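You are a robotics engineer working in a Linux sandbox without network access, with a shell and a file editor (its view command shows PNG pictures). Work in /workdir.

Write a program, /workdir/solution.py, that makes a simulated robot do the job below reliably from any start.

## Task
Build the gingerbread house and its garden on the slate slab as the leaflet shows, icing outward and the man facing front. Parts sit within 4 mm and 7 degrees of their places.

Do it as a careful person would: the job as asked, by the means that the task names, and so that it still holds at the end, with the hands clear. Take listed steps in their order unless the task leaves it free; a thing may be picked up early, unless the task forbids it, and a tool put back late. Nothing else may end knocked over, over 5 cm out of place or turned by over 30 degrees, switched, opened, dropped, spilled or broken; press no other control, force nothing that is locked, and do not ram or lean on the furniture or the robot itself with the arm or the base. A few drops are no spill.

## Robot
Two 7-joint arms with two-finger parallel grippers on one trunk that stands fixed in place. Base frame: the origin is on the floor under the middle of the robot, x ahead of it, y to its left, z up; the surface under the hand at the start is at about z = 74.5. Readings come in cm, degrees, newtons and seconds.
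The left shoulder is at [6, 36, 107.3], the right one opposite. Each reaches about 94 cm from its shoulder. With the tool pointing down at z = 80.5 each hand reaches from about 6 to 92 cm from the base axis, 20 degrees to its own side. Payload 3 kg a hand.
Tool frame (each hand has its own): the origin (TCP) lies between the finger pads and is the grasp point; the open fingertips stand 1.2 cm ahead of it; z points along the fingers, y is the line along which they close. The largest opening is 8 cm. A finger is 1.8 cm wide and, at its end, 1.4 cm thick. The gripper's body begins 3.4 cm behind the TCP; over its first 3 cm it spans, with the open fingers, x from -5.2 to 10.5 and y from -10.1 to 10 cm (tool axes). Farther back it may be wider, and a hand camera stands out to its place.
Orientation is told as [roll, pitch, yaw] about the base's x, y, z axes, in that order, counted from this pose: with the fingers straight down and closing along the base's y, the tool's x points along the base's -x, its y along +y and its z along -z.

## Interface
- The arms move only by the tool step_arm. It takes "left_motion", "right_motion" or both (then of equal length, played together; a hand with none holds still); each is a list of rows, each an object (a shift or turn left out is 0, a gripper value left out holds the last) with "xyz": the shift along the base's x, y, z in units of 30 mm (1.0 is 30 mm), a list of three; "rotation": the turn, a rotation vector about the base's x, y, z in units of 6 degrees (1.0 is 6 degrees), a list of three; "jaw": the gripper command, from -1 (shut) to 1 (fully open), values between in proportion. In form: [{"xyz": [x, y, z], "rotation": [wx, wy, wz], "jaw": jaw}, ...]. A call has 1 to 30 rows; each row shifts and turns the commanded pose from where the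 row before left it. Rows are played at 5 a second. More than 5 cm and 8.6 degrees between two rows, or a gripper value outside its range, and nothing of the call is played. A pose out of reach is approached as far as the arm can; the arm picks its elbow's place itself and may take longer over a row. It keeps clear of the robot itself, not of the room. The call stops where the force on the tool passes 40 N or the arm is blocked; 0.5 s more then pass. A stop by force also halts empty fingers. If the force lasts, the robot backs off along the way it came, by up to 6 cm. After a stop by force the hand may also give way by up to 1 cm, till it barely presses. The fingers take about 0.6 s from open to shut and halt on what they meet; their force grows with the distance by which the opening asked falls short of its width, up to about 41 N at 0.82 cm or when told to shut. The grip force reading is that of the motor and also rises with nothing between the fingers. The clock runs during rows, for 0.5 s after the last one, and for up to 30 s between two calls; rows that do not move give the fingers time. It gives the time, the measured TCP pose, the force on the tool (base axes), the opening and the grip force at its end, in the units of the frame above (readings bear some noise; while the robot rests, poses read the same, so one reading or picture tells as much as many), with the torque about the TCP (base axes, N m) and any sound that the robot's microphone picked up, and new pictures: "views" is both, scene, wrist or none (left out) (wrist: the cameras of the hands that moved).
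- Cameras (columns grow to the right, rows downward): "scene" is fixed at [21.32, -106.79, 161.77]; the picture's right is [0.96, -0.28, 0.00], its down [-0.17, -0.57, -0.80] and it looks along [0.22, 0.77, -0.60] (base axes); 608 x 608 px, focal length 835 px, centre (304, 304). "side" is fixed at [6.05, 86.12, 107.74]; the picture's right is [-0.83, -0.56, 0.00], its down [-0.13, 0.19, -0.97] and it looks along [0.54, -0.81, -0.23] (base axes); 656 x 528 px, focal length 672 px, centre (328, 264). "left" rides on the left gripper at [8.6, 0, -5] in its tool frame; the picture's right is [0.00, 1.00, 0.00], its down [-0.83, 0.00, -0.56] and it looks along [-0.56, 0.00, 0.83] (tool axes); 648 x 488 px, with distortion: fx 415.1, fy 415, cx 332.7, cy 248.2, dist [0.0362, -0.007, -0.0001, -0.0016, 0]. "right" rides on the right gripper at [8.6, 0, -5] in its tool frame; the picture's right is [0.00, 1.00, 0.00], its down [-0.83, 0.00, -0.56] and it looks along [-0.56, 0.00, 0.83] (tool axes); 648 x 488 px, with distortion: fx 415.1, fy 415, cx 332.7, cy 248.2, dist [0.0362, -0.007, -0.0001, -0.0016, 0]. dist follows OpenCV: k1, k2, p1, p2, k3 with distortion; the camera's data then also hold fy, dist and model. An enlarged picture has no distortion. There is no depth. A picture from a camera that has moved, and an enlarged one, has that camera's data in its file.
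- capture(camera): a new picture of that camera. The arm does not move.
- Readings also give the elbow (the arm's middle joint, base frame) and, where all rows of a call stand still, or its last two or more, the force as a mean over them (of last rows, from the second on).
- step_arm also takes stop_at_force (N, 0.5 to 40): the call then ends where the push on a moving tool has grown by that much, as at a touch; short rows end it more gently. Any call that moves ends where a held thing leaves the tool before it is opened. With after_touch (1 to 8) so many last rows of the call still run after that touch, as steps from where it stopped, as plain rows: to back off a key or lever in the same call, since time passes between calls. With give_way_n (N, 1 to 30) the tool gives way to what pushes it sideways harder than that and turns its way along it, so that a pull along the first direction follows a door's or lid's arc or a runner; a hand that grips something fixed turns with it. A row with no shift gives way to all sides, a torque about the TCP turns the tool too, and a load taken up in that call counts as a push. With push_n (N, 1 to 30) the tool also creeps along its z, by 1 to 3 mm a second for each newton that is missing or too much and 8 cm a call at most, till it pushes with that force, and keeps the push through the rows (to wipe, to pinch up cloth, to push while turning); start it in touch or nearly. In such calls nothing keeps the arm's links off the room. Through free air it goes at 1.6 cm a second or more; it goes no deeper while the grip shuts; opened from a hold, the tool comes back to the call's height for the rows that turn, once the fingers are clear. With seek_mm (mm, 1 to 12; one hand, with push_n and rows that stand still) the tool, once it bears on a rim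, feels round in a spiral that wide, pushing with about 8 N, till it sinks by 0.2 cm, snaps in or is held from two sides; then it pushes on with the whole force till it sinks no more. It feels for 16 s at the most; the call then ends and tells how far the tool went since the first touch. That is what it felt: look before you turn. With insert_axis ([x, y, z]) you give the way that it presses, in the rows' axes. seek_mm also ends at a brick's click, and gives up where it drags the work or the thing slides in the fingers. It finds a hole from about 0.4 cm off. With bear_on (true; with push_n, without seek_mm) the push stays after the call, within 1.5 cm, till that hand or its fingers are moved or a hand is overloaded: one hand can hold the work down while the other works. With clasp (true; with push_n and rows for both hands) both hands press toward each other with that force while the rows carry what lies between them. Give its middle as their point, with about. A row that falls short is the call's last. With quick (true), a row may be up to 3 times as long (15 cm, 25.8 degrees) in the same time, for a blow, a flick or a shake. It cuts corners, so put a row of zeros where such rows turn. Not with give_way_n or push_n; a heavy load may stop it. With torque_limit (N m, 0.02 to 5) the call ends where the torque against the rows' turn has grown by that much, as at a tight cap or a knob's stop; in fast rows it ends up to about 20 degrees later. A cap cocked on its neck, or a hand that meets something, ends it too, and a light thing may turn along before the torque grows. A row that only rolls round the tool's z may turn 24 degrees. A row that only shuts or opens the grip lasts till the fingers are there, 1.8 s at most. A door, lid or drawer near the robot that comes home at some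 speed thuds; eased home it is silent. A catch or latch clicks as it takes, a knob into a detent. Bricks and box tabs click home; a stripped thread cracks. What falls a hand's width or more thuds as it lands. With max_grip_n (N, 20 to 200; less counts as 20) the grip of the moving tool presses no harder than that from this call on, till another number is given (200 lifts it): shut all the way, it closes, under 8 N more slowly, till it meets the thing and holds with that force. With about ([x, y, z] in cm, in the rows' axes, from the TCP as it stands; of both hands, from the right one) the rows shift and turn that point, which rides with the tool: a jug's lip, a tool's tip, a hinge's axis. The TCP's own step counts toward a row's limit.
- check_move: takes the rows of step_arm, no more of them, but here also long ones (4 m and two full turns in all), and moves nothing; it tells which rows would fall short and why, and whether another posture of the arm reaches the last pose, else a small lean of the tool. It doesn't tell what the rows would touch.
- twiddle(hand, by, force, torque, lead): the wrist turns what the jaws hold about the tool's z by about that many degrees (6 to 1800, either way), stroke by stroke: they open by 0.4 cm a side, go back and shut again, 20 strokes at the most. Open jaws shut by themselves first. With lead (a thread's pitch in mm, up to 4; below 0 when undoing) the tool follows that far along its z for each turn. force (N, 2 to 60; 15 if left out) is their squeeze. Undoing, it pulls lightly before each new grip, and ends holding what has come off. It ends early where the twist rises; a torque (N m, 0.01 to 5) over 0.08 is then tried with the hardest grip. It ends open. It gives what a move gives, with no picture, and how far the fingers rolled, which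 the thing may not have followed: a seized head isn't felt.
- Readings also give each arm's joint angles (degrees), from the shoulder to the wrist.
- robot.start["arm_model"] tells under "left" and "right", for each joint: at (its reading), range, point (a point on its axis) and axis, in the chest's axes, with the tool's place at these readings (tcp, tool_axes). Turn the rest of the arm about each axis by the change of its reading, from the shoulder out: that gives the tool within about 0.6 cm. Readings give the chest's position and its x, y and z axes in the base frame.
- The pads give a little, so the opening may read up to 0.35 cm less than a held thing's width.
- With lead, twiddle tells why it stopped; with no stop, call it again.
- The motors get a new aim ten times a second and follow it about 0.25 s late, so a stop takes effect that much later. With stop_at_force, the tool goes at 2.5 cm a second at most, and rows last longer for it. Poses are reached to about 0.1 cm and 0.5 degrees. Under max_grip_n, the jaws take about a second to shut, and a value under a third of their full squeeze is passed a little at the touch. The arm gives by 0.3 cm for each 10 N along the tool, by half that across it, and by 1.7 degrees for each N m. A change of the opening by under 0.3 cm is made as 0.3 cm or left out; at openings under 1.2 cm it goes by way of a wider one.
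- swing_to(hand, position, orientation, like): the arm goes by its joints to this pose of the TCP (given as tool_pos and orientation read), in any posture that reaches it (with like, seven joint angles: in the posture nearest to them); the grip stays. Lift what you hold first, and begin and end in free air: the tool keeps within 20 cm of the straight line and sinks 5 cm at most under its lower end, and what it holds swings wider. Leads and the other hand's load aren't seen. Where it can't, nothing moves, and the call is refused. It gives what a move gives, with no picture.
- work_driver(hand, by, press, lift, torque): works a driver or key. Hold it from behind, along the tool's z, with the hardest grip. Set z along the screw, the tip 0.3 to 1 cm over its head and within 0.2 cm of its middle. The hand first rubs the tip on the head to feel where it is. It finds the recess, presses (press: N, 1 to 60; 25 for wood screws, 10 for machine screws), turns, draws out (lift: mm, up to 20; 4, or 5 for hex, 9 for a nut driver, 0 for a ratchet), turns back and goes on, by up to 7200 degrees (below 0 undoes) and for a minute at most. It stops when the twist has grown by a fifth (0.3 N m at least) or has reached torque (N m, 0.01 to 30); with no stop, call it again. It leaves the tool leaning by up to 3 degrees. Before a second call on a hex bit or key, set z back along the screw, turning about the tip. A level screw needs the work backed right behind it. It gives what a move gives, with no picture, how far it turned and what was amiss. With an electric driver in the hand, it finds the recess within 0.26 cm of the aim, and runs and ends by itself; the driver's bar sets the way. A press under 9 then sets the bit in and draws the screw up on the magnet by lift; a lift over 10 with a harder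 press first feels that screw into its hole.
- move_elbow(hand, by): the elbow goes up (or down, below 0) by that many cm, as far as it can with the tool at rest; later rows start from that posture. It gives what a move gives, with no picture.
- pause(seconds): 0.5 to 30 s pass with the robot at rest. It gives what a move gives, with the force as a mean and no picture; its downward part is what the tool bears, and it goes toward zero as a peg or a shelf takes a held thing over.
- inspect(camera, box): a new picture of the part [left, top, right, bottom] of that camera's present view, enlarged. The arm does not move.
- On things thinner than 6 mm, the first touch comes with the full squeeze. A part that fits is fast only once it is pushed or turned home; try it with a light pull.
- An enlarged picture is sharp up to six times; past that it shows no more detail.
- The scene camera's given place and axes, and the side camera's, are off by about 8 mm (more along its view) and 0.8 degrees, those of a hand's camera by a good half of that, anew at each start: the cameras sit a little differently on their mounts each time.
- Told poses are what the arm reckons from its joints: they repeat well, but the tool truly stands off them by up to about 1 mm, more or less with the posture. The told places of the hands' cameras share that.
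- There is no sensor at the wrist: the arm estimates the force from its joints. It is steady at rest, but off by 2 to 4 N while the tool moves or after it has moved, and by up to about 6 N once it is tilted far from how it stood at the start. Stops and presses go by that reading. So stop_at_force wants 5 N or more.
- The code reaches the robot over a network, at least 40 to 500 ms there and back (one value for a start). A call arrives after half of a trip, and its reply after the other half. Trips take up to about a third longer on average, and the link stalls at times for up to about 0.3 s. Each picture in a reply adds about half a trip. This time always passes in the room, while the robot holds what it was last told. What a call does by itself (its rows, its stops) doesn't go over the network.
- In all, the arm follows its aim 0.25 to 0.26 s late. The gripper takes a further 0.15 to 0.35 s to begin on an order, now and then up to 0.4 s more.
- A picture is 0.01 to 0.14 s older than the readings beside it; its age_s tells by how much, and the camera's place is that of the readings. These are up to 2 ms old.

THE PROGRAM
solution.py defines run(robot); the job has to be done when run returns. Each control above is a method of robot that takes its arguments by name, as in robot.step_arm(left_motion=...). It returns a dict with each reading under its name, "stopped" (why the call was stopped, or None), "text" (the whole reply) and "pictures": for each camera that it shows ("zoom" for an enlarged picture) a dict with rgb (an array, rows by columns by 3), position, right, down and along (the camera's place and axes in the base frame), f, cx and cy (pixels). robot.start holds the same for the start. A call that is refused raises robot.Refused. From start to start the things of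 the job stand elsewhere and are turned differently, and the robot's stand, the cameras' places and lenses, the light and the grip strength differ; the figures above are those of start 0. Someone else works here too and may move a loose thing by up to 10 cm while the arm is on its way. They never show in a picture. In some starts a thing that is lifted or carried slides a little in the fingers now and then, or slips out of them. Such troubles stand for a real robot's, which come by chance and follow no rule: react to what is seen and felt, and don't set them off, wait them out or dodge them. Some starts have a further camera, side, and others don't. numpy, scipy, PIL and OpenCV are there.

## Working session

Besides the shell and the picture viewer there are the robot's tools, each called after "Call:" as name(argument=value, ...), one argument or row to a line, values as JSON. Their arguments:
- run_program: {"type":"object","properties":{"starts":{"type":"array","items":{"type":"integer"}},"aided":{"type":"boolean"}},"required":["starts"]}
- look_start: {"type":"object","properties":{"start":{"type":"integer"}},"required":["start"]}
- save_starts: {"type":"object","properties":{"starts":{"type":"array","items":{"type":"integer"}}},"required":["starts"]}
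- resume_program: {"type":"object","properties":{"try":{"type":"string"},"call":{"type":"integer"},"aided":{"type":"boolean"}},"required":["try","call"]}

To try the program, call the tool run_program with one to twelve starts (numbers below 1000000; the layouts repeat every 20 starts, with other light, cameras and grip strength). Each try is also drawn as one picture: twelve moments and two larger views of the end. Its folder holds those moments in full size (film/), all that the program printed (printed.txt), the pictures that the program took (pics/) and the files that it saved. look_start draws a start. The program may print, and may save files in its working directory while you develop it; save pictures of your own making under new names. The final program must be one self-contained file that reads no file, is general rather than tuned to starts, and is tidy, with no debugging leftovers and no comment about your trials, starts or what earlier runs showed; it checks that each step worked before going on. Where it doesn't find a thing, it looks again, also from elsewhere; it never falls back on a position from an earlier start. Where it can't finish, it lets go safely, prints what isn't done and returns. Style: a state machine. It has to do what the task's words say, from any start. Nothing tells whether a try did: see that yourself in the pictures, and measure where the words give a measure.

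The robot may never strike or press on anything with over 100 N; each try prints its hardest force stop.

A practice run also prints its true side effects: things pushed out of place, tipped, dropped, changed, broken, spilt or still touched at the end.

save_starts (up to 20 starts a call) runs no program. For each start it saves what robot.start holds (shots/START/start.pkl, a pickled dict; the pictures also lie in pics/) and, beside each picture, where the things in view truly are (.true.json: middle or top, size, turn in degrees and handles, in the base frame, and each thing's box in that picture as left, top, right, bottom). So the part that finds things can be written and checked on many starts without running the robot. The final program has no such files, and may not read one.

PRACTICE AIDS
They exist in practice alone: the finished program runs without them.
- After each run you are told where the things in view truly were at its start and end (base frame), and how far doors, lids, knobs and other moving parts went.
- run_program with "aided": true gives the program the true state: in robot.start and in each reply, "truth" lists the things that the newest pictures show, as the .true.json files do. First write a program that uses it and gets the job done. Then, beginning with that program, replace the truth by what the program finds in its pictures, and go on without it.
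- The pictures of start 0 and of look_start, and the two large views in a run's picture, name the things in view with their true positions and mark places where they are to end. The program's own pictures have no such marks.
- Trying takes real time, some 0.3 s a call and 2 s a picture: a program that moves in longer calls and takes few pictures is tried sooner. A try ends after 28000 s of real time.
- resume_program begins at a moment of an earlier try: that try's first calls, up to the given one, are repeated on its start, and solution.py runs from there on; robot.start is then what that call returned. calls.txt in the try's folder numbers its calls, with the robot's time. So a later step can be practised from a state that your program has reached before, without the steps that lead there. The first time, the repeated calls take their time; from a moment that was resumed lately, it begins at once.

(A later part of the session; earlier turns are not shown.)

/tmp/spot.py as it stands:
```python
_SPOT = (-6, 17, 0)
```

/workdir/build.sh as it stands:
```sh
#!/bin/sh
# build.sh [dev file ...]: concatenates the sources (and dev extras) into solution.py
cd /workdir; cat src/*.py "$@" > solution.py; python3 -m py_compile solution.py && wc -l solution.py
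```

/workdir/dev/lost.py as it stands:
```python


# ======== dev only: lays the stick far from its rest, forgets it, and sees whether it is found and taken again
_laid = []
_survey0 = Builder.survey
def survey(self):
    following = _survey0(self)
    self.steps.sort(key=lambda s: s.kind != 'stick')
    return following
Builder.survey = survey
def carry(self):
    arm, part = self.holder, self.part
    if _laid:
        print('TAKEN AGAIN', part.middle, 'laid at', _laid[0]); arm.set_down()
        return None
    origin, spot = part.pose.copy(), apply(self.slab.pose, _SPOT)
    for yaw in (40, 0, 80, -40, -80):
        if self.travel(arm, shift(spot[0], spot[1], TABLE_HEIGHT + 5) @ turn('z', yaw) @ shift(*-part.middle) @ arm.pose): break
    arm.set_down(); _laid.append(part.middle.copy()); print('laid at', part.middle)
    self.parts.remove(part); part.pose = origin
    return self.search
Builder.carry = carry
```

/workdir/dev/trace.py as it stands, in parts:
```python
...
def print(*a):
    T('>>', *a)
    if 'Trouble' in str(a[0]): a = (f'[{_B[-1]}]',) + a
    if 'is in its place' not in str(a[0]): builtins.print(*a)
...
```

```bash
cd /workdir; export PYTHONPATH=dev:/tmp:$PYTHONPATH; sed -n '/^carry/,$p' runs/036_start407/trace.txt | grep -v "fit#.*\(slab\|wall\|tree\|gable\|roof\|man\|fence\)" | cut -c1-200 | head -60; echo '_SPOT = (-24, 22, 0)' > /tmp/spot.py; ./build.sh dev/lost.py /tmp/spot.py dev/trace.py
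```

```text
carry [candy stick] call 74 t 134.0 real 141
   STOP right stopped in row 17 (right hand): the force on the tool changed by as much as was asked; the [] [0.1, -1.0, 0.4] left to go [-0.01  0.11 -1.1 ] w 0.9
>> laid at [55.44  1.26 75.12]
search [candy stick] call 82 t 150.6 real 161
   identify#30 v[20, 21, 22, 23] 1/1 3s stick [55.2  0.7 76. ] up [-0.  0.  1.]
   fit#43 stick v[20, 21, 22, 23] agree 0.57 seen 117 [ 0.03  0.1  -0.09  0.11  0.93  0.62]
choose [candy stick] call 99 t 181.7 real 195
locate [candy stick] call 99 t 181.7 real 195
   fit#45 stick v[25] agree 0.86 seen 121 [ 0.42  0.45 -0.52  4.8   1.8   1.1 ]
decide [candy stick] call 105 t 197.4 real 210
   transfer right [-0.  -0.   0.8] w 1.0 tilt 5 0 drop 0.05 cost 1.3 1s
reach [candy stick] call 105 t 197.4 real 211
   fit#46 stick v[26] agree 0.67 seen 124 [ 0.06  0.1  -0.14 -0.29 -0.17 -1.32]
grasp [candy stick] call 115 t 216.1 real 228
   fit#47 stick v[27] agree 0.70 seen 97 [-0.04  0.03 -0.12 -0.45 -0.3  -0.05]
   closed 0.9
lift [candy stick] call 119 t 220.5 real 234
carry [candy stick] call 120 t 224.7 real 236
>> TAKEN AGAIN [55.66  1.23 77.9 ] laid at [55.44  1.26 75.12]
   STOP right stopped in row 11 (right hand): the force on the tool changed by as much as was asked; the [] [0.2, -1.1, -0.3] left to go [-0.05 -0.   -0.77] w 0.9
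mounts [array([-0.04, -0.13,  0.35,  0.07, -0.07,  0.34]), array([-0.19,  0.3 , -0.23,  0.32,  0.54, -0.35])] casts [array([0.03, 0.04], dtype=float32), array([0.05, 0.03], dtype=float32)] slab [ 38.4
2488 solution.py
```

Call:
resume_program(
  try="035_start414",
  call=1,
)

```text
start 414: the program ran to its end; ended at 279 s after 143 calls; force stops 0; side effects: none; picture: runs/037_start414/film.png
truly, at the start (base frame, cm): slate slab middle [38.4, -2.9, 75.6], turned -87.0 degrees; gingerbread wall middle [31.3, 23.3, 78.3], turned -85.0 degrees; gingerbread door gable middle [45.7, 24.5, 80.9], turned -85.0 degrees; short biscuit tree middle [30.3, 34.8, 78.3], turned -85.0 degrees; tall biscuit tree middle [44.8, 36.0, 79.3], turned -85.0 degrees; gingerbread roof middle [35.5, -27.4, 76.4], turned -93.0 degrees; gingerbread wall middle [38.2, 23.9, 78.3], turned -85.0 degrees; gingerbread plain gable middle [53.7, 25.2, 80.9], turned -85.0 degrees; short biscuit tree middle [37.3, 35.4, 78.3], turned -85.0 degrees; tall biscuit tree middle [52.7, 36.7, 79.3], turned -85.0 degrees; gingerbread roof middle [32.4, -44.8, 76.4], turned -74.0 degrees; gingerbread man middle [53.4, -28.9, 78.6], turned -93.0 degrees; chocolate biscuit fence middle [52.9, -38.9, 77.0], turned -93.0 degrees; candy stick middle [46.7, -33.5, 76.6], turned -1.0 degrees; first biscuit board middle [42.4, 28.3, 75.3], turned -85.0 degrees; gingerbread leaflet middle [76.3, 0.9, 87.8], turned -94.0 degrees
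truly, at the end (base frame, cm): slate slab middle [38.4, -2.9, 75.6], turned -87.0 degrees; gingerbread wall middle [31.3, 23.3, 78.3], turned -85.0 degrees; gingerbread door gable middle [45.7, 24.5, 80.9], turned -85.0 degrees; short biscuit tree middle [30.3, 34.8, 78.3], turned -85.0 degrees; tall biscuit tree middle [44.8, 36.0, 79.3], turned -85.0 degrees; gingerbread roof middle [35.4, -27.4, 76.4], turned -93.0 degrees; gingerbread wall middle [38.2, 23.9, 78.3], turned -85.0 degrees; gingerbread plain gable middle [53.6, 25.3, 80.9], turned -85.0 degrees; short biscuit tree middle [37.3, 35.4, 78.3], turned -85.0 degrees; tall biscuit tree middle [52.7, 36.7, 79.3], turned -85.0 degrees; gingerbread roof middle [32.4, -44.8, 76.4], turned -74.0 degrees; gingerbread man middle [53.4, -28.9, 78.6], turned -93.0 degrees; chocolate biscuit fence middle [52.8, -38.9, 77.0], turned -93.0 degrees; candy stick middle [63.8, 25.5, 75.0], turned 32.0 degrees; first biscuit board middle [42.4, 28.3, 75.3], turned -85.0 degrees; gingerbread leaflet middle [76.3, 0.9, 87.8], turned -94.0 degrees
laid at [59.15 22.21 77.6 ]
[locate] Trouble: the stick is not seen where it was
TAKEN AGAIN [63.78 25.51 77.51] laid at [59.15 22.21 77.6 ]
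```

```bash
cd /workdir; ./build.sh; diff /tmp/final_034.py solution.py; cp solution.py /tmp/final_038.py; rm -rf /tmp/src_038; cp -r src /tmp/src_038
```

```text
2352 solution.py
9c9
< from itertools import combinations, islice, product
---
> from itertools import combinations, cycle, islice, product
1990a1991
>     SCAN_SPOTS = ((-32, 0, 0), (32, 0, 0), (0, 0, 0), (-20, 18, 0), (20, 18, 0), (-50, 8, 0), (50, 8, 0))
1997a1999
>         self.spots = cycle(self.SCAN_SPOTS)
2005c2007
<             except Trouble as trouble:
---
>             except (Trouble, self.robot.Refused) as trouble:
2121,2122c2123,2124
<         """Looks all over the table for the parts that are missing."""
<         for x, y in ((-32, 0), (32, 0), (0, 0), (-20, 18), (20, 18), (-50, 8), (50, 8)):
---
>         """Looks all over the table for the parts that are missing, going on from where it last looked."""
>         for _ in self.SCAN_SPOTS:
2124c2126
<                 self.take_stock(self.look_around(apply(self.slab.pose, (x, y, 0))))
---
>                 self.take_stock(self.look_around(apply(self.slab.pose, next(self.spots))))
```

Call:
run_program(
  starts=[503,504,506,508,509,511,513,519,520,527,534,536],
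)

```text
start 503: the program ran to its end; ended at 1171 s after 637 calls; force stops 0; side effects: none; picture: runs/038_start503/film.png
truly, at the start (base frame, cm): slate slab middle [41.3, -2.1, 75.6], turned -90.0 degrees; gingerbread wall middle [35.9, 27.5, 78.3], turned -93.0 degrees; gingerbread door gable middle [50.4, 26.6, 80.9], turned -93.0 degrees; short biscuit tree middle [36.6, 39.0, 78.3], turned -93.0 degrees; tall biscuit tree middle [51.1, 38.1, 79.3], turned -93.0 degrees; gingerbread roof middle [37.6, -26.2, 76.4], turned -92.0 degrees; gingerbread wall middle [42.9, 27.1, 78.3], turned -93.0 degrees; gingerbread plain gable middle [58.4, 26.1, 80.9], turned -93.0 degrees; short biscuit tree middle [43.6, 38.6, 78.3], turned -93.0 degrees; tall biscuit tree middle [59.1, 37.6, 79.3], turned -93.0 degrees; gingerbread roof middle [40.6, -43.9, 76.4], turned -170.0 degrees; gingerbread man middle [55.6, -27.3, 78.6], turned -92.0 degrees; chocolate biscuit fence middle [55.2, -37.3, 77.0], turned -92.0 degrees; candy stick middle [48.9, -32.0, 76.6], turned 0.0 degrees; first biscuit board middle [47.6, 30.8, 75.3], turned -93.0 degrees; second biscuit board middle [44.4, -32.9, 75.4], turned -92.0 degrees
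truly, at the end (base frame, cm): slate slab middle [41.3, -2.1, 75.6], turned -90.0 degrees; gingerbread wall middle [43.8, 2.4, 78.9], turned -180.0 degrees; gingerbread door gable middle [39.2, -2.1, 81.5], turned -90.0 degrees; short biscuit tree middle [45.3, -13.4, 78.9], turned -90.0 degrees; tall biscuit tree middle [45.2, -13.4, 79.9], turned -180.0 degrees; gingerbread roof middle [43.7, 1.5, 85.6], turned 90.0 degrees; gingerbread wall middle [43.8, -6.6, 78.9], turned 0.0 degrees; gingerbread plain gable middle [48.2, -2.1, 81.5], turned 90.0 degrees; short biscuit tree middle [45.2, 9.2, 78.9], turned 90.0 degrees; tall biscuit tree middle [45.1, 9.1, 79.9], turned 0.0 degrees; gingerbread roof middle [43.7, -5.7, 85.6], turned -90.0 degrees; gingerbread man middle [34.2, 6.4, 79.2], turned -89.0 degrees; chocolate biscuit fence middle [34.3, -10.6, 77.6], turned 90.0 degrees; candy stick middle [43.9, -2.1, 87.7], turned -90.0 degrees; second biscuit board middle [44.3, -32.9, 75.4], turned -92.0 degrees; first biscuit board middle [47.8, 30.8, 75.3], turned -94.0 degrees
The left wall is in its place.
The right wall is in its place.
The door gable is in its place.
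Trouble: the plain gable slipped out of the fingers
The plain gable is in its place.
The left roof is in its place.
The right roof is in its place.
The candy stick is in its place.
The right short tree is in its place.
The left short tree is in its place.
The right tall tree is in its place.
The left tall tree is in its place.
The man is in its place.
The fence is in its place.
The house and its garden are built.

start 504: the program ran to its end; ended at 997 s after 635 calls; force stops 0; side effects: none; picture: runs/038_start504/film.png
truly, at the start (base frame, cm): slate slab middle [49.4, 8.2, 75.6], turned -93.0 degrees; gingerbread wall middle [35.1, 36.7, 78.3], turned -92.0 degrees; gingerbread door gable middle [49.6, 36.2, 80.9], turned -92.0 degrees; short biscuit tree middle [35.5, 48.2, 78.3], turned -92.0 degrees; tall biscuit tree middle [50.0, 47.7, 79.3], turned -92.0 degrees; gingerbread roof middle [36.8, -15.1, 76.4], turned 103.0 degrees; gingerbread wall middle [42.1, 36.5, 78.3], turned -92.0 degrees; gingerbread plain gable middle [57.6, 35.9, 80.9], turned -92.0 degrees; short biscuit tree middle [42.5, 48.0, 78.3], turned -92.0 degrees; tall biscuit tree middle [58.0, 47.4, 79.3], turned -92.0 degrees; gingerbread roof middle [36.5, -34.5, 76.4], turned 39.0 degrees; gingerbread man middle [58.0, -17.5, 78.6], turned -90.0 degrees; chocolate biscuit fence middle [58.0, -27.5, 77.0], turned -90.0 degrees; candy stick middle [51.5, -22.5, 76.6], turned 1.0 degrees; first biscuit board middle [46.7, 40.3, 75.3], turned -92.0 degrees; gingerbread leaflet middle [82.9, 11.6, 87.8], turned -107.0 degrees
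truly, at the end (base frame, cm): slate slab middle [49.4, 8.2, 75.6], turned -93.0 degrees; gingerbread wall middle [52.2, 12.6, 78.9], turned 177.0 degrees; gingerbread door gable middle [47.5, 8.4, 81.5], turned -94.0 degrees; short biscuit tree middle [52.8, -3.2, 78.9], turned 87.0 degrees; tall biscuit tree middle [52.9, -3.2, 79.9], turned 177.0 degrees; gingerbread roof middle [51.7, 4.6, 85.6], turned 87.0 degrees; gingerbread wall middle [51.7, 3.6, 78.9], turned -3.0 degrees; gingerbread plain gable middle [56.4, 7.8, 81.5], turned 87.0 degrees; short biscuit tree middle [54.1, 19.2, 78.9], turned -93.0 degrees; tall biscuit tree middle [54.0, 19.2, 79.9], turned 177.0 degrees; gingerbread roof middle [52.2, 11.7, 85.6], turned -94.0 degrees; gingerbread man middle [43.0, 17.2, 79.2], turned -93.0 degrees; chocolate biscuit fence middle [42.0, 0.2, 77.6], turned 87.0 degrees; candy stick middle [52.0, 8.1, 87.7], turned 86.0 degrees; first biscuit board middle [46.8, 40.3, 75.3], turned -92.0 degrees
truly, parts that move: pink mailer front wall turns from 90 (shut) to 0 (open) degrees: 0 at the start, 0 to 0 on the way, 0 at the end; pink mailer left front ear turns from 90 (shut) to 0 (open) degrees: -0 at the start, -0 to -0 on the way, -0 at the end; pink mailer left wall top turns from 90 (shut) to 0 (open) degrees: 0 at the start, 0 to 0 on the way, 0 at the end; pink mailer left outer wall turns from 90 (shut) to 0 (open) degrees: -0 at the start, -0 to -0 on the way, -0 at the end
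The left wall is in its place.
The right wall is in its place.
The door gable is in its place.
The plain gable is in its place.
The left roof is in its place.
The right roof is in its place.
The candy stick is in its place.
The right short tree is in its place.
The left short tree is in its place.
The right tall tree is in its place.
The left tall tree is in its place.
The man is in its place.
The fence is in its place.
The house and its garden are built.

start 506: the program ran to its end; ended at 973 s after 626 calls; force stops 0; side effects: none; picture: runs/038_start506/film.png
truly, at the start (base frame, cm): slate slab middle [52.5, 4.7, 75.6], turned -90.0 degrees; gingerbread wall middle [39.7, 30.6, 78.3], turned -87.0 degrees; gingerbread door gable middle [54.2, 31.4, 80.9], turned -87.0 degrees; short biscuit tree middle [39.1, 42.1, 78.3], turned -87.0 degrees; tall biscuit tree middle [53.5, 42.9, 79.3], turned -87.0 degrees; gingerbread roof middle [41.0, -22.7, 76.4], turned -135.0 degrees; gingerbread wall middle [46.7, 31.0, 78.3], turned -87.0 degrees; gingerbread plain gable middle [62.1, 31.8, 80.9], turned -87.0 degrees; short biscuit tree middle [46.1, 42.5, 78.3], turned -87.0 degrees; tall biscuit tree middle [61.5, 43.3, 79.3], turned -87.0 degrees; gingerbread roof middle [46.7, -39.4, 76.4], turned 89.0 degrees; gingerbread man middle [63.1, -23.3, 78.6], turned -91.0 degrees; chocolate biscuit fence middle [62.9, -33.3, 77.0], turned -91.0 degrees; candy stick middle [56.5, -28.2, 76.6], turned 0.0 degrees; first biscuit board middle [50.9, 35.2, 75.3], turned -87.0 degrees; second biscuit board middle [52.0, -29.1, 75.4], turned -91.0 degrees
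truly, at the end (base frame, cm): slate slab middle [52.5, 4.7, 75.6], turned -90.0 degrees; gingerbread wall middle [54.9, 9.2, 78.9], turned -180.0 degrees; gingerbread door gable middle [50.5, 4.7, 81.5], turned -90.0 degrees; short biscuit tree middle [56.6, -6.6, 78.9], turned 90.0 degrees; tall biscuit tree middle [56.6, -6.6, 79.9], turned -180.0 degrees; gingerbread roof middle [54.9, 8.3, 85.6], turned 90.0 degrees; gingerbread wall middle [54.9, 0.2, 78.9], turned 0.0 degrees; gingerbread plain gable middle [59.4, 4.7, 81.5], turned 90.0 degrees; short biscuit tree middle [56.4, 16.0, 78.9], turned 90.0 degrees; tall biscuit tree middle [56.4, 16.0, 79.9], turned 0.0 degrees; gingerbread roof middle [55.0, 1.2, 85.6], turned 90.0 degrees; gingerbread man middle [45.4, 13.1, 79.2], turned -89.0 degrees; chocolate biscuit fence middle [45.5, -3.8, 77.6], turned 90.0 degrees; candy stick middle [55.0, 4.7, 87.7], turned 90.0 degrees; first biscuit board middle [50.9, 35.2, 75.3], turned -87.0 degrees
The left wall is in its place.
The right wall is in its place.
The door gable is in its place.
The plain gable is in its place.
The left roof is in its place.
The right roof is in its place.
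The candy stick is in its place.
The right short tree is in its place.
The left short tree is in its place.
The right tall tree is in its place.
The left tall tree is in its place.
The man is in its place.
The fence is in its place.
The house and its garden are built.

start 508: the program ran to its end; ended at 944 s after 610 calls; force stops 1, the hardest at 40 N; side effects: none; picture: runs/038_start508/film.png
truly, at the start (base frame, cm): slate slab middle [52.9, -5.1, 75.6], turned -88.0 degrees; gingerbread wall middle [41.9, 21.8, 78.3], turned -92.0 degrees; gingerbread door gable middle [56.4, 21.2, 80.9], turned -92.0 degrees; short biscuit tree middle [42.3, 33.3, 78.3], turned -92.0 degrees; tall biscuit tree middle [56.8, 32.7, 79.3], turned -92.0 degrees; gingerbread roof middle [43.2, -30.9, 76.4], turned -95.0 degrees; gingerbread wall middle [48.9, 21.5, 78.3], turned -92.0 degrees; gingerbread plain gable middle [64.4, 21.0, 80.9], turned -92.0 degrees; short biscuit tree middle [49.3, 33.0, 78.3], turned -92.0 degrees; tall biscuit tree middle [64.8, 32.4, 79.3], turned -92.0 degrees; gingerbread roof middle [42.3, -41.9, 76.4], turned -95.0 degrees; gingerbread man middle [61.1, -32.9, 78.6], turned -95.0 degrees; chocolate biscuit fence middle [60.3, -42.9, 77.0], turned -95.0 degrees; candy stick middle [54.2, -37.4, 76.6], turned -7.0 degrees; first biscuit board middle [53.5, 25.3, 75.3], turned -92.0 degrees; second biscuit board middle [49.6, -38.0, 75.4], turned -95.0 degrees
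truly, at the end (base frame, cm): slate slab middle [52.9, -5.1, 75.6], turned -88.0 degrees; gingerbread wall middle [55.2, -0.5, 78.9], turned -178.0 degrees; gingerbread door gable middle [50.9, -5.1, 81.5], turned -88.0 degrees; short biscuit tree middle [57.3, -16.2, 78.9], turned -88.0 degrees; tall biscuit tree middle [57.2, -16.2, 79.9], turned -178.0 degrees; gingerbread roof middle [55.5, -8.5, 85.6], turned -88.0 degrees; gingerbread wall middle [55.5, -9.5, 78.9], turned 2.0 degrees; gingerbread plain gable middle [59.8, -4.8, 81.5], turned 92.0 degrees; short biscuit tree middle [56.5, 6.3, 78.9], turned -88.0 degrees; tall biscuit tree middle [56.6, 6.3, 79.9], turned -177.0 degrees; gingerbread roof middle [55.2, -1.4, 85.6], turned -88.0 degrees; gingerbread man middle [45.6, 3.2, 79.2], turned -88.0 degrees; chocolate biscuit fence middle [46.2, -13.8, 77.6], turned 92.0 degrees; candy stick middle [55.4, -5.0, 87.7], turned 92.0 degrees; second biscuit board middle [49.6, -38.0, 75.4], turned -95.0 degrees
The left wall is in its place.
The right wall is in its place.
The door gable is in its place.
The plain gable is in its place.
The left roof is in its place.
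The right roof is in its place.
The candy stick is in its place.
The right short tree is in its place.
The left short tree is in its place.
The right tall tree is in its place.
The left tall tree is in its place.
The man is in its place.
The fence is in its place.
The house and its garden are built.

start 509: the program ran to its end; ended at 1041 s after 662 calls; force stops 0; side effects: none; picture: runs/038_start509/film.png
truly, at the start (base frame, cm): slate slab middle [51.0, 3.4, 75.6], turned -99.0 degrees; gingerbread wall middle [41.9, 32.3, 78.3], turned -90.0 degrees; gingerbread door gable middle [56.4, 32.4, 80.9], turned -90.0 degrees; short biscuit tree middle [41.8, 43.8, 78.3], turned -90.0 degrees; tall biscuit tree middle [56.3, 43.9, 79.3], turned -90.0 degrees; gingerbread roof middle [40.7, -20.5, 76.4], turned 80.0 degrees; gingerbread wall middle [48.9, 32.3, 78.3], turned -90.0 degrees; gingerbread plain gable middle [64.4, 32.5, 80.9], turned -90.0 degrees; short biscuit tree middle [48.8, 43.8, 78.3], turned -90.0 degrees; tall biscuit tree middle [64.3, 44.0, 79.3], turned -90.0 degrees; gingerbread roof middle [46.5, -39.8, 76.4], turned 104.0 degrees; gingerbread man middle [63.2, -23.2, 78.6], turned -93.0 degrees; chocolate biscuit fence middle [62.7, -33.2, 77.0], turned -93.0 degrees; candy stick middle [56.5, -27.9, 76.6], turned -1.0 degrees; first biscuit board middle [53.4, 36.4, 75.3], turned -90.0 degrees; gingerbread leaflet middle [89.2, -0.5, 87.8], turned -95.0 degrees
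truly, at the end (base frame, cm): slate slab middle [51.0, 3.4, 75.6], turned -99.0 degrees; gingerbread wall middle [54.2, 7.4, 78.9], turned 171.0 degrees; gingerbread door gable middle [49.0, 3.7, 81.5], turned -100.0 degrees; short biscuit tree middle [53.2, -8.4, 78.9], turned 81.0 degrees; tall biscuit tree middle [53.2, -8.3, 79.9], turned 171.0 degrees; gingerbread roof middle [54.1, 6.5, 85.6], turned -99.0 degrees; gingerbread wall middle [52.8, -1.4, 78.9], turned -9.0 degrees; gingerbread plain gable middle [58.0, 2.3, 81.5], turned 81.0 degrees; short biscuit tree middle [56.7, 13.9, 78.9], turned 81.0 degrees; tall biscuit tree middle [56.7, 13.9, 79.9], turned -9.0 degrees; gingerbread roof middle [52.9, -0.5, 85.6], turned 81.0 degrees; gingerbread man middle [45.4, 12.9, 79.2], turned -99.0 degrees; chocolate biscuit fence middle [42.8, -3.8, 77.6], turned 81.0 degrees; candy stick middle [53.4, 3.0, 87.7], turned 81.0 degrees; first biscuit board middle [53.4, 36.4, 75.3], turned -90.0 degrees
The left wall is in its place.
Trouble: the wall slipped out of the fingers
The right wall is in its place.
The door gable is in its place.
The plain gable is in its place.
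The left roof is in its place.
The right roof is in its place.
The candy stick is in its place.
The right short tree is in its place.
The left short tree is in its place.
The right tall tree is in its place.
The left tall tree is in its place.
The man is in its place.
The fence is in its place.
The house and its garden are built.

start 511: the program ran to its end; ended at 1894 s after 1039 calls; force stops 0; side effects: none; picture: runs/038_start511/film.png
truly, at the start (base frame, cm): slate slab middle [56.6, -1.2, 75.6], turned -83.0 degrees; gingerbread wall middle [46.5, 26.6, 78.3], turned -87.0 degrees; gingerbread door gable middle [61.0, 27.3, 80.9], turned -87.0 degrees; short biscuit tree middle [46.0, 38.1, 78.3], turned -87.0 degrees; tall biscuit tree middle [60.5, 38.8, 79.3], turned -87.0 degrees; gingerbread roof middle [52.8, -24.6, 76.4], turned -102.0 degrees; gingerbread wall middle [53.5, 26.9, 78.3], turned -87.0 degrees; gingerbread plain gable middle [69.0, 27.6, 80.9], turned -87.0 degrees; short biscuit tree middle [53.0, 38.4, 78.3], turned -87.0 degrees; tall biscuit tree middle [68.5, 39.1, 79.3], turned -87.0 degrees; gingerbread roof middle [43.2, -40.5, 76.4], turned 175.0 degrees; gingerbread man middle [68.5, -29.0, 78.6], turned -95.0 degrees; chocolate biscuit fence middle [67.5, -38.9, 77.0], turned -95.0 degrees; candy stick middle [61.5, -33.3, 76.6], turned -6.0 degrees; first biscuit board middle [57.9, 31.1, 75.3], turned -87.0 degrees
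truly, at the end (base frame, cm): slate slab middle [56.6, -1.2, 75.6], turned -83.0 degrees; gingerbread wall middle [58.4, 3.6, 78.9], turned -172.0 degrees; gingerbread door gable middle [54.6, -1.6, 81.5], turned -83.0 degrees; short biscuit tree middle [62.0, -11.9, 78.9], turned 97.0 degrees; tall biscuit tree middle [61.9, -12.0, 79.9], turned -173.0 degrees; gingerbread roof middle [59.6, -4.5, 85.6], turned 98.0 degrees; gingerbread wall middle [59.6, -5.4, 78.9], turned 7.0 degrees; gingerbread plain gable middle [63.5, -0.4, 81.5], turned 97.0 degrees; short biscuit tree middle [59.1, 10.5, 78.9], turned -83.0 degrees; tall biscuit tree middle [59.1, 10.5, 79.9], turned -173.0 degrees; gingerbread roof middle [58.7, 2.6, 85.6], turned 98.0 degrees; gingerbread man middle [48.6, 6.3, 79.2], turned -83.0 degrees; chocolate biscuit fence middle [50.8, -10.5, 77.6], turned 97.0 degrees; candy stick middle [59.1, -1.0, 87.8], turned 97.0 degrees
The left wall is in its place.
The right wall is in its place.
The door gable is in its place.
Trouble: the plain gable slipped out of the fingers
The plain gable is in its place.
The left roof is in its place.
The right roof is in its place.
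The candy stick is in its place.
The right short tree is in its place.
The left short tree is in its place.
The right tall tree is in its place.
The left tall tree is in its place.
The man is in its place.
Trouble: the right arm did not get on: stopped (right hand): the held thing left the tool; the commanded pose is now the measured one
Trouble: the fence slipped out of the fingers
Trouble: the stick is not seen where it was
Trouble: the stick is not seen where it was
Trouble: the stick is no longer where it was
Trouble: the roof is not seen where it was
Trouble: the fingers met something at the fence
Trouble: the stick is not seen where it was
Trouble: the stick is not seen where it was
The fence is in its place.
The house and its garden are built.

start 513: the program ran to its end; ended at 1507 s after 870 calls; force stops 0; side effects: none; picture: runs/038_start513/film.png
truly, at the start (base frame, cm): slate slab middle [57.2, -2.2, 75.6], turned -90.0 degrees; gingerbread wall middle [45.5, 24.7, 78.3], turned -79.0 degrees; gingerbread door gable middle [59.7, 27.5, 80.9], turned -79.0 degrees; short biscuit tree middle [43.2, 35.9, 78.3], turned -79.0 degrees; tall biscuit tree middle [57.4, 38.8, 79.3], turned -79.0 degrees; gingerbread roof middle [42.7, -27.3, 76.3], turned -5.0 degrees; gingerbread wall middle [52.4, 26.1, 78.3], turned -79.0 degrees; gingerbread plain gable middle [67.6, 29.1, 80.9], turned -79.0 degrees; short biscuit tree middle [50.1, 37.3, 78.3], turned -79.0 degrees; tall biscuit tree middle [65.3, 40.4, 79.3], turned -79.0 degrees; gingerbread roof middle [50.0, -44.8, 76.4], turned 38.0 degrees; gingerbread man middle [69.0, -33.2, 78.6], turned -97.0 degrees; chocolate biscuit fence middle [67.7, -43.1, 77.0], turned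 -97.0 degrees; candy stick middle [61.9, -37.3, 76.6], turned -7.0 degrees; second biscuit board middle [57.3, -37.7, 75.4], turned -97.0 degrees; first biscuit board middle [56.0, 30.9, 75.3], turned -79.0 degrees
truly, at the end (base frame, cm): slate slab middle [57.2, -2.2, 75.6], turned -90.0 degrees; gingerbread wall middle [59.7, 2.3, 78.9], turned -180.0 degrees; gingerbread door gable middle [55.2, -2.2, 81.5], turned -90.0 degrees; short biscuit tree middle [43.3, 35.9, 78.3], turned -79.0 degrees; tall biscuit tree middle [57.5, 38.8, 79.3], turned -79.0 degrees; gingerbread roof middle [59.7, 1.4, 85.6], turned -90.0 degrees; gingerbread wall middle [59.7, -6.7, 78.9], turned 0.0 degrees; gingerbread plain gable middle [64.1, -2.2, 81.5], turned 90.0 degrees; short biscuit tree middle [50.1, 37.3, 78.3], turned -79.0 degrees; tall biscuit tree middle [65.3, 40.4, 79.3], turned -79.0 degrees; gingerbread roof middle [59.6, -5.7, 85.6], turned 90.0 degrees; gingerbread man middle [69.1, -33.2, 78.6], turned -98.0 degrees; chocolate biscuit fence middle [67.8, -43.1, 77.0], turned -98.0 degrees; candy stick middle [59.7, -2.2, 87.7], turned 90.0 degrees; second biscuit board middle [57.4, -37.7, 75.4], turned -98.0 degrees
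truly, parts that move: pink mailer left front ear turns from 90 (shut) to 0 (open) degrees: -0 at the start, -0 to -0 on the way, -0 at the end; pink mailer left outer wall turns from 90 (shut) to 0 (open) degrees: -0 at the start, -0 to -0 on the way, -0 at the end; pink mailer left inner wall turns from 90 (shut) to 0 (open) degrees: 0 at the start, 0 to 0 on the way, 0 at the end
The left wall is in its place.
The right wall is in its place.
The door gable is in its place.
The plain gable is in its place.
The left roof is in its place.
The right roof is in its place.
Trouble: the stick slipped out of the fingers
Trouble: the stick is not seen where it was
Trouble: the stick is not seen where it was
Trouble: the stick is not seen where it was
Trouble: the stick is not seen where it was
Trouble: the stick is not seen where it was
Trouble: the stick is not seen where it was
Trouble: the stick is not seen where it was
Trouble: the stick is not seen where it was
Trouble: the stick is not seen where it was
Trouble: no grip fits the stick
Trouble: the stick is not seen where it was
Trouble: the stick is not seen where it was
Trouble: the stick is not seen where it was
The candy stick is in its place.
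Not done: right short tree, left short tree, right tall tree, left tall tree, man, fence.

start 519: the program ran to its end; ended at 2066 s after 1112 calls; force stops 0; side effects: gb stick on the floor; picture: runs/038_start519/film.png
truly, at the start (base frame, cm): slate slab middle [48.9, -7.6, 75.6], turned -85.0 degrees; gingerbread wall middle [42.1, 20.2, 78.3], turned -88.0 degrees; gingerbread door gable middle [56.6, 20.7, 80.9], turned -88.0 degrees; short biscuit tree middle [41.7, 31.7, 78.3], turned -88.0 degrees; tall biscuit tree middle [56.1, 32.2, 79.3], turned -88.0 degrees; gingerbread roof middle [47.0, -35.4, 76.4], turned -93.0 degrees; gingerbread wall middle [49.1, 20.4, 78.3], turned -88.0 degrees; gingerbread plain gable middle [64.5, 21.0, 80.9], turned -88.0 degrees; short biscuit tree middle [48.7, 31.9, 78.3], turned -88.0 degrees; tall biscuit tree middle [64.1, 32.4, 79.3], turned -88.0 degrees; gingerbread roof middle [39.7, -47.2, 76.4], turned -57.0 degrees; gingerbread man middle [63.4, -37.7, 78.6], turned -92.0 degrees; chocolate biscuit fence middle [63.1, -47.7, 77.0], turned -92.0 degrees; candy stick middle [56.7, -42.5, 76.6], turned -4.0 degrees; first biscuit board middle [53.4, 24.6, 75.3], turned -88.0 degrees; gingerbread leaflet middle [85.6, -10.9, 87.8], turned -94.0 degrees
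truly, at the end (base frame, cm): slate slab middle [48.9, -7.6, 75.6], turned -85.0 degrees; gingerbread wall middle [51.0, -2.9, 78.9], turned -175.0 degrees; gingerbread door gable middle [46.8, -7.7, 81.5], turned -85.0 degrees; short biscuit tree middle [41.7, 31.7, 78.3], turned -88.0 degrees; tall biscuit tree middle [56.2, 32.2, 79.3], turned -88.0 degrees; gingerbread roof middle [51.7, -10.9, 85.6], turned 94.0 degrees; gingerbread wall middle [51.7, -11.9, 78.9], turned 5.0 degrees; gingerbread plain gable middle [55.9, -7.0, 81.5], turned 95.0 degrees; short biscuit tree middle [48.7, 31.9, 78.3], turned -88.0 degrees; tall biscuit tree middle [64.2, 32.4, 79.3], turned -88.0 degrees; gingerbread roof middle [51.0, -3.8, 85.6], turned -86.0 degrees; gingerbread man middle [63.4, -37.7, 78.6], turned -92.0 degrees; chocolate biscuit fence middle [63.1, -47.7, 77.0], turned -92.0 degrees; candy stick middle [-7.2, -43.1, 0.5], turned 3.0 degrees; second biscuit board middle [52.2, -43.3, 75.4], turned -92.0 degrees
The left wall is in its place.
Trouble: the wall slipped out of the fingers
The right wall is in its place.
The door gable is in its place.
The plain gable is in its place.
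The left roof is in its place.
The right roof is in its place.
Trouble: the stick slipped out of the fingers
Trouble: the stick is not seen where it was
Trouble: the stick is not seen where it was
Trouble: the stick is not seen where it was
Trouble: the stick is not seen where it was
Trouble: the stick is not seen where it was
Trouble: the stick is not seen where it was
Trouble: the stick is not seen where it was
Trouble: the stick is not seen where it was
Trouble: the stick is not seen where it was
Trouble: the stick is not seen where it was
Trouble: the stick is not seen where it was
Trouble: the stick is not seen where it was
Trouble: the stick is not seen where it was
Trouble: the stick is not seen where it was
Trouble: the stick is not seen where it was
Trouble: the stick is not seen where it was
Trouble: the stick is not seen where it was
Not done: candy stick, right short tree, left short tree, right tall tree, left tall tree, man, fence.

start 520: the program ran to its end; ended at 988 s after 647 calls; force stops 0; side effects: none; picture: runs/038_start520/film.png
truly, at the start (base frame, cm): slate slab middle [49.8, 4.0, 75.6], turned -84.0 degrees; gingerbread wall middle [42.0, 32.5, 78.3], turned -86.0 degrees; gingerbread door gable middle [56.5, 33.4, 80.9], turned -86.0 degrees; short biscuit tree middle [41.3, 44.0, 78.3], turned -86.0 degrees; tall biscuit tree middle [55.8, 44.9, 79.3], turned -86.0 degrees; gingerbread roof middle [45.2, -22.4, 76.4], turned -87.0 degrees; gingerbread wall middle [49.0, 32.9, 78.3], turned -86.0 degrees; gingerbread plain gable middle [64.5, 33.9, 80.9], turned -86.0 degrees; short biscuit tree middle [48.3, 44.4, 78.3], turned -86.0 degrees; tall biscuit tree middle [63.8, 45.4, 79.3], turned -86.0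 degrees; gingerbread roof middle [40.6, -38.4, 76.4], turned 147.0 degrees; gingerbread man middle [63.2, -21.9, 78.6], turned -87.0 degrees; chocolate biscuit fence middle [63.7, -31.9, 77.0], turned -87.0 degrees; candy stick middle [57.0, -27.3, 76.6], turned 4.0 degrees; first biscuit board middle [53.3, 37.2, 75.3], turned -86.0 degrees; gingerbread leaflet middle [85.9, 0.6, 87.8], turned -85.0 degrees
truly, at the end (base frame, cm): slate slab middle [49.8, 4.0, 75.6], turned -84.0 degrees; gingerbread wall middle [51.8, 8.7, 78.9], turned -174.0 degrees; gingerbread door gable middle [47.7, 3.7, 81.5], turned -84.0 degrees; short biscuit tree middle [54.9, -6.9, 78.9], turned 96.0 degrees; tall biscuit tree middle [54.9, -6.8, 79.9], turned -174.0 degrees; gingerbread roof middle [52.7, 0.6, 85.6], turned -84.0 degrees; gingerbread wall middle [52.7, -0.3, 78.9], turned 6.0 degrees; gingerbread plain gable middle [56.8, 4.6, 81.5], turned 96.0 degrees; short biscuit tree middle [52.6, 15.6, 78.9], turned -84.0 degrees; tall biscuit tree middle [52.6, 15.6, 79.9], turned 6.0 degrees; gingerbread roof middle [51.9, 7.7, 85.6], turned 96.0 degrees; gingerbread man middle [42.0, 11.7, 79.2], turned -84.0 degrees; chocolate biscuit fence middle [43.7, -5.3, 77.6], turned 96.0 degrees; candy stick middle [52.3, 4.2, 87.7], turned 96.0 degrees; first biscuit board middle [53.3, 37.2, 75.3], turned -86.0 degrees
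The left wall is in its place.
The right wall is in its place.
The door gable is in its place.
The plain gable is in its place.
The left roof is in its place.
The right roof is in its place.
The candy stick is in its place.
The right short tree is in its place.
The left short tree is in its place.
The right tall tree is in its place.
The left tall tree is in its place.
The man is in its place.
The fence is in its place.
The house and its garden are built.

start 527: the program ran to its end; ended at 1267 s after 738 calls; force stops 0; side effects: none; picture: runs/038_start527/film.png
truly, at the start (base frame, cm): slate slab middle [38.5, -4.8, 75.6], turned -89.0 degrees; gingerbread wall middle [31.0, 21.2, 78.3], turned -91.0 degrees; gingerbread door gable middle [45.5, 21.0, 80.9], turned -91.0 degrees; short biscuit tree middle [31.1, 32.7, 78.3], turned -91.0 degrees; tall biscuit tree middle [45.6, 32.5, 79.3], turned -91.0 degrees; gingerbread roof middle [27.6, -29.7, 76.4], turned -5.0 degrees; gingerbread wall middle [38.0, 21.1, 78.3], turned -91.0 degrees; gingerbread plain gable middle [53.5, 20.8, 80.9], turned -91.0 degrees; short biscuit tree middle [38.1, 32.6, 78.3], turned -91.0 degrees; tall biscuit tree middle [53.6, 32.3, 79.3], turned -91.0 degrees; gingerbread roof middle [37.7, -44.6, 76.4], turned -28.0 degrees; gingerbread man middle [53.7, -34.4, 78.6], turned -98.0 degrees; chocolate biscuit fence middle [52.3, -44.3, 77.0], turned -98.0 degrees; candy stick middle [46.6, -38.5, 76.6], turned -8.0 degrees; gingerbread leaflet middle [75.4, -7.3, 87.8], turned -87.0 degrees; second biscuit board middle [42.0, -38.8, 75.4], turned -98.0 degrees
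truly, at the end (base frame, cm): slate slab middle [38.5, -4.8, 75.6], turned -89.0 degrees; gingerbread wall middle [40.9, -0.3, 78.9], turned -180.0 degrees; gingerbread door gable middle [36.4, -4.8, 81.5], turned -90.0 degrees; short biscuit tree middle [42.6, -16.0, 78.9], turned -90.0 degrees; tall biscuit tree middle [42.6, -16.1, 79.9], turned -180.0 degrees; gingerbread roof middle [40.9, -1.2, 85.6], turned -90.0 degrees; gingerbread wall middle [41.0, -9.3, 78.9], turned 0.0 degrees; gingerbread plain gable middle [45.5, -4.7, 81.5], turned 90.0 degrees; short biscuit tree middle [42.4, 6.5, 78.9], turned 91.0 degrees; tall biscuit tree middle [42.4, 6.5, 79.9], turned -179.0 degrees; gingerbread roof middle [41.0, -8.3, 85.6], turned 90.0 degrees; gingerbread man middle [31.4, 3.6, 79.2], turned -89.0 degrees; chocolate biscuit fence middle [31.5, -13.4, 77.6], turned 90.0 degrees; candy stick middle [41.0, -4.7, 87.7], turned 90.0 degrees; second biscuit board middle [42.0, -38.8, 75.4], turned -98.0 degrees
The left wall is in its place.
The right wall is in its place.
The door gable is in its place.
The plain gable is in its place.
Trouble: the left arm finds no clear way
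The left roof is in its place.
The right roof is in its place.
The candy stick is in its place.
The right short tree is in its place.
The left short tree is in its place.
The right tall tree is in its place.
The left tall tree is in its place.
The man is in its place.
The fence is in its place.
The house and its garden are built.

start 534: the program ran to its end; ended at 1139 s after 633 calls; force stops 0; side effects: none; picture: runs/038_start534/film.png
truly, at the start (base frame, cm): slate slab middle [38.4, -2.9, 75.6], turned -87.0 degrees; gingerbread wall middle [31.3, 23.3, 78.3], turned -85.0 degrees; gingerbread door gable middle [45.7, 24.5, 80.9], turned -85.0 degrees; short biscuit tree middle [30.3, 34.8, 78.3], turned -85.0 degrees; tall biscuit tree middle [44.8, 36.0, 79.3], turned -85.0 degrees; gingerbread roof middle [35.5, -27.4, 76.4], turned -93.0 degrees; gingerbread wall middle [38.2, 23.9, 78.3], turned -85.0 degrees; gingerbread plain gable middle [53.7, 25.2, 80.9], turned -85.0 degrees; short biscuit tree middle [37.3, 35.4, 78.3], turned -85.0 degrees; tall biscuit tree middle [52.7, 36.7, 79.3], turned -85.0 degrees; gingerbread roof middle [32.4, -44.8, 76.4], turned -74.0 degrees; gingerbread man middle [53.4, -28.9, 78.6], turned -93.0 degrees; chocolate biscuit fence middle [52.9, -38.9, 77.0], turned -93.0 degrees; candy stick middle [46.7, -33.5, 76.6], turned -1.0 degrees; first biscuit board middle [42.4, 28.3, 75.3], turned -85.0 degrees; gingerbread leaflet middle [76.3, 0.9, 87.8], turned -94.0 degrees
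truly, at the end (base frame, cm): slate slab middle [38.4, -2.9, 75.6], turned -87.0 degrees; gingerbread wall middle [40.7, 1.8, 78.9], turned -177.0 degrees; gingerbread door gable middle [36.5, -2.9, 81.5], turned -87.0 degrees; short biscuit tree middle [43.0, -13.9, 78.9], turned -87.0 degrees; tall biscuit tree middle [42.9, -13.9, 79.9], turned -177.0 degrees; gingerbread roof middle [41.1, -6.2, 85.6], turned -87.0 degrees; gingerbread wall middle [41.2, -7.2, 78.9], turned 3.0 degrees; gingerbread plain gable middle [45.4, -2.4, 81.5], turned 93.0 degrees; short biscuit tree middle [41.8, 8.6, 78.9], turned 92.0 degrees; tall biscuit tree middle [41.8, 8.6, 79.9], turned -177.0 degrees; gingerbread roof middle [40.7, 0.9, 85.6], turned -87.0 degrees; gingerbread man middle [31.0, 5.3, 79.2], turned -87.0 degrees; chocolate biscuit fence middle [31.8, -11.7, 77.6], turned 93.0 degrees; candy stick middle [40.9, -2.7, 87.7], turned 93.0 degrees; second biscuit board middle [42.1, -34.3, 75.4], turned -93.0 degrees; first biscuit board middle [42.5, 28.3, 75.3], turned -85.0 degrees
The left wall is in its place.
The right wall is in its place.
The door gable is in its place.
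The plain gable is in its place.
The left roof is in its place.
The right roof is in its place.
The candy stick is in its place.
The right short tree is in its place.
The left short tree is in its place.
The right tall tree is in its place.
The left tall tree is in its place.
The man is in its place.
The fence is in its place.
The house and its garden are built.

start 536: the program ran to its end; ended at 1021 s after 635 calls; force stops 0; side effects: none; picture: runs/038_start536/film.png
truly, at the start (base frame, cm): slate slab middle [41.4, -11.6, 75.6], turned -85.0 degrees; gingerbread wall middle [28.4, 16.7, 78.3], turned -89.0 degrees; gingerbread door gable middle [42.9, 16.8, 80.9], turned -89.0 degrees; short biscuit tree middle [28.3, 28.2, 78.3], turned -89.0 degrees; tall biscuit tree middle [42.8, 28.3, 79.3], turned -89.0 degrees; gingerbread roof middle [35.3, -37.0, 76.4], turned -101.0 degrees; gingerbread wall middle [35.4, 16.8, 78.3], turned -89.0 degrees; gingerbread plain gable middle [50.9, 16.9, 80.9], turned -89.0 degrees; short biscuit tree middle [35.3, 28.3, 78.3], turned -89.0 degrees; tall biscuit tree middle [50.8, 28.4, 79.3], turned -89.0 degrees; gingerbread roof middle [35.8, -50.1, 76.4], turned 174.0 degrees; gingerbread man middle [52.9, -40.9, 78.6], turned -101.0 degrees; chocolate biscuit fence middle [51.0, -50.7, 77.0], turned -101.0 degrees; candy stick middle [45.5, -44.6, 76.6], turned -12.0 degrees; gingerbread leaflet middle [75.2, -12.3, 87.8], turned -85.0 degrees; first biscuit board middle [39.9, 20.8, 75.3], turned -89.0 degrees
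truly, at the end (base frame, cm): slate slab middle [41.4, -11.6, 75.6], turned -85.0 degrees; gingerbread wall middle [43.5, -6.8, 78.9], turned -175.0 degrees; gingerbread door gable middle [39.4, -11.7, 81.5], turned -85.0 degrees; short biscuit tree middle [46.3, -22.5, 78.9], turned -85.0 degrees; tall biscuit tree middle [46.3, -22.5, 79.9], turned -175.0 degrees; gingerbread roof middle [43.5, -7.8, 85.6], turned 95.0 degrees; gingerbread wall middle [44.3, -15.8, 78.9], turned 5.0 degrees; gingerbread plain gable middle [48.3, -11.0, 81.5], turned 95.0 degrees; short biscuit tree middle [44.5, 0.0, 78.9], turned -85.0 degrees; tall biscuit tree middle [44.4, 0.0, 79.9], turned 5.0 degrees; gingerbread roof middle [44.2, -14.9, 85.6], turned -85.0 degrees; gingerbread man middle [33.7, -3.6, 79.2], turned -85.0 degrees; chocolate biscuit fence middle [35.2, -20.6, 77.6], turned 95.0 degrees; candy stick middle [43.9, -11.4, 87.7], turned 95.0 degrees; second biscuit board middle [40.9, -44.7, 75.4], turned -101.0 degrees
The left wall is in its place.
The right wall is in its place.
The door gable is in its place.
The plain gable is in its place.
The left roof is in its place.
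The right roof is in its place.
The candy stick is in its place.
The right short tree is in its place.
The left short tree is in its place.
The right tall tree is in its place.
The left tall tree is in its place.
The man is in its place.
The fence is in its place.
The house and its garden are built.
```

```bash
cd /workdir; for s in 513 519 511; do echo "== $s"; grep pause runs/038_start$s/calls.txt | tr '\n' ';'; echo; done; python3 - <<'E'
import json,glob,os,numpy as np
num=lambda f:int(os.path.basename(f).split('_')[0])
for run,lo,hi in (('038_start513',385,520),('038_start519',440,560)):
    print(run)
    for f in sorted(glob.glob(f'runs/{run}/pics/*.json'), key=num):
        if lo<num(f)<hi:
            d=json.load(open(f)); print(' ',os.path.basename(f)[:-5], [round(v) for v in d['position']], [round(v,1) for v in d['along']],end=';')
    print()
E
```

```text
== 513
319 465.5 s pause;346 517.6 s pause;380 578.7 s pause;407 627.5 s pause;463 735.2 s pause;490 782.3 s pause;519 835.0 s pause;554 901.1 s pause;581 951.1 s pause;611 1006.2 s pause;665 1131.3 s pause;694 1182.3 s pause;740 1268.2 s pause;780 1334.2 s pause;
== 519
127 228.6 s pause;421 719.9 s pause;453 780.5 s pause;484 843.0 s pause;546 972.2 s pause;575 1033.3 s pause;625 1121.2 s pause;658 1180.9 s pause;714 1298.4 s pause;761 1391.3 s pause;830 1538.1 s pause;853 1585.3 s pause;882 1643.2 s pause;930 1743.9 s pause;954 1790.6 s pause;984 1849.7 s pause;1017 1913.0 s pause;1048 1974.8 s pause;1082 2041.0 s pause;
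== 511
212 337.3 s pause;610 940.8 s pause;611 944.4 s pause;646 1019.6 s pause;678 1085.1 s pause;770 1297.4 s pause;797 1352.5 s pause;834 1455.6 s pause;890 1578.8 s pause;921 1637.7 s pause;
038_start513
  386_right [57, 10, 95] [0.4, 0.7, -0.6];  387_zoom [57, 10, 95] [0.4, 0.7, -0.6];  396_left [44, 28, 111] [0.6, 0.0, -0.8];  398_left [67, 5, 111] [-0.0, 0.6, -0.8];  401_left [75, 50, 111] [-0.2, -0.5, -0.8];  404_left [54, 9, 111] [0.3, 0.5, -0.8];  409_left [49, 64, 109] [-0.2, 0.1, -1.0];  410_zoom [49, 64, 109] [-0.2, 0.1, -1.0];  414_left [59, 53, 100] [-0.6, 0.5, -0.6];  415_zoom [59, 53, 100] [-0.6, 0.5, -0.6];  420_left [22, 60, 100] [0.7, 0.3, -0.6];  421_zoom [22, 60, 100] [0.7, 0.3, -0.6];  426_left [19, 67, 111] [0.6, -0.0, -0.8];  429_left [50, 46, 111] [-0.2, 0.5, -0.8];  432_left [50, 89, 111] [-0.2, -0.5, -0.8];  435_left [29, 48, 111] [0.3, 0.5, -0.8];  438_left [43, 25, 107] [0.1, 0.2, -1.0];  439_zoom [43, 25, 107] [0.1, 0.2, -1.0];  447_right [63, 18, 98] [-0.6, 0.5, -0.6];  448_zoom [63, 18, 98] [-0.6, 0.5, -0.6];  451_right [43, 10, 98] [0.1, 0.8, -0.6];  452_zoom [43, 10, 98] [0.1, 0.8, -0.6];  460_left [23, 32, 111] [0.6, 0.0, -0.8];  463_left [52, 17, 115] [-0.1, 0.4, -0.9];  466_left [54, 53, 111] [-0.2, -0.5, -0.8];  470_left [33, 13, 111] [0.3, 0.5, -0.8];  472_left [34, 30, 111] [0.6, 0.0, -0.8];  475_left [62, 15, 115] [-0.1, 0.4, -0.9];  479_left [65, 52, 111] [-0.2, -0.5, -0.8];  482_left [44, 11, 111] [0.3, 0.5, -0.8];  487_right [34, -34, 111] [0.6, -0.0, -0.8];  490_right [65, -56, 111] [-0.2, 0.5, -0.8];  494_right [65, -13, 111] [-0.2, -0.5, -0.8];  498_right [44, -53, 111] [0.3, 0.5, -0.8];  501_right [44, -75, 100] [0.7, 0.3, -0.6];  502_zoom [44, -75, 100] [0.7, 0.3, -0.6];  504_right [62, -84, 105] [0.1, 0.6, -0.8];  505_zoom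 [62, -84, 105] [0.1, 0.6, -0.8];  508_right [52, -90, 94] [0.5, 0.8, -0.4];  509_zoom [52, -90, 94] [0.5, 0.8, -0.4];  514_right [41, -68, 111] [0.6, -0.0, -0.8];  516_right [70, -83, 115] [-0.1, 0.4, -0.9];  519_right [72, -46, 111] [-0.2, -0.5, -0.8];
038_start519
  450_right [51, -6, 97] [0.0, -0.2, -1.0];  451_left [71, -4, 116] [-0.5, -0.2, -0.8];  452_zoom [71, -4, 116] [-0.5, -0.2, -0.8];  458_right [51, -6, 95] [0.0, -0.2, -1.0];  459_left [71, -4, 116] [-0.5, -0.2, -0.8];  460_zoom [71, -4, 116] [-0.5, -0.2, -0.8];  463_right [51, -8, 99] [0.0, -0.2, -1.0];  464_left [71, -4, 116] [-0.5, -0.2, -0.8];  465_zoom [71, -4, 116] [-0.5, -0.2, -0.8];  468_right [58, -35, 104] [-0.0, -0.3, -1.0];  469_zoom [58, -35, 104] [-0.0, -0.3, -1.0];  473_right [57, -34, 87] [-0.0, -0.6, -0.8];  476_right [57, -34, 82] [-0.0, -0.6, -0.8];  488_right [34, -42, 111] [0.6, -0.0, -0.8];  491_right [65, -64, 111] [-0.2, 0.5, -0.8];  494_right [65, -21, 111] [-0.2, -0.5, -0.8];  498_right [44, -61, 111] [0.3, 0.5, -0.8];  502_right [73, -8, 112] [-0.2, 0.1, -1.0];  503_zoom [73, -8, 112] [-0.2, 0.1, -1.0];  513_left [74, 8, 107] [-0.3, -0.5, -0.8];  514_zoom [74, 8, 107] [-0.3, -0.5, -0.8];  516_left [58, 8, 107] [0.3, -0.5, -0.8];  517_zoom [58, 8, 107] [0.3, -0.5, -0.8];  527_right [43, -6, 111] [0.6, -0.0, -0.8];  529_right [74, -27, 111] [-0.2, 0.5, -0.8];  533_right [66, 7, 109] [0.0, -0.4, -0.9];  535_right [53, -25, 111] [0.3, 0.5, -0.8];  538_left [35, 21, 103] [0.3, -0.0, -1.0];  539_zoom [35, 21, 103] [0.3, -0.0, -1.0];  542_left [40, 37, 99] [0.1, -0.6, -0.8];  543_zoom [40, 37, 99] [0.1, -0.6, -0.8];  548_right [40, 5, 99] [0.1, 0.6, -0.8];  549_zoom [40, 5, 99] [0.1, 0.6, -0.8];  558_left [20, 21, 111] [0.6, -0.0, -0.8];
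```

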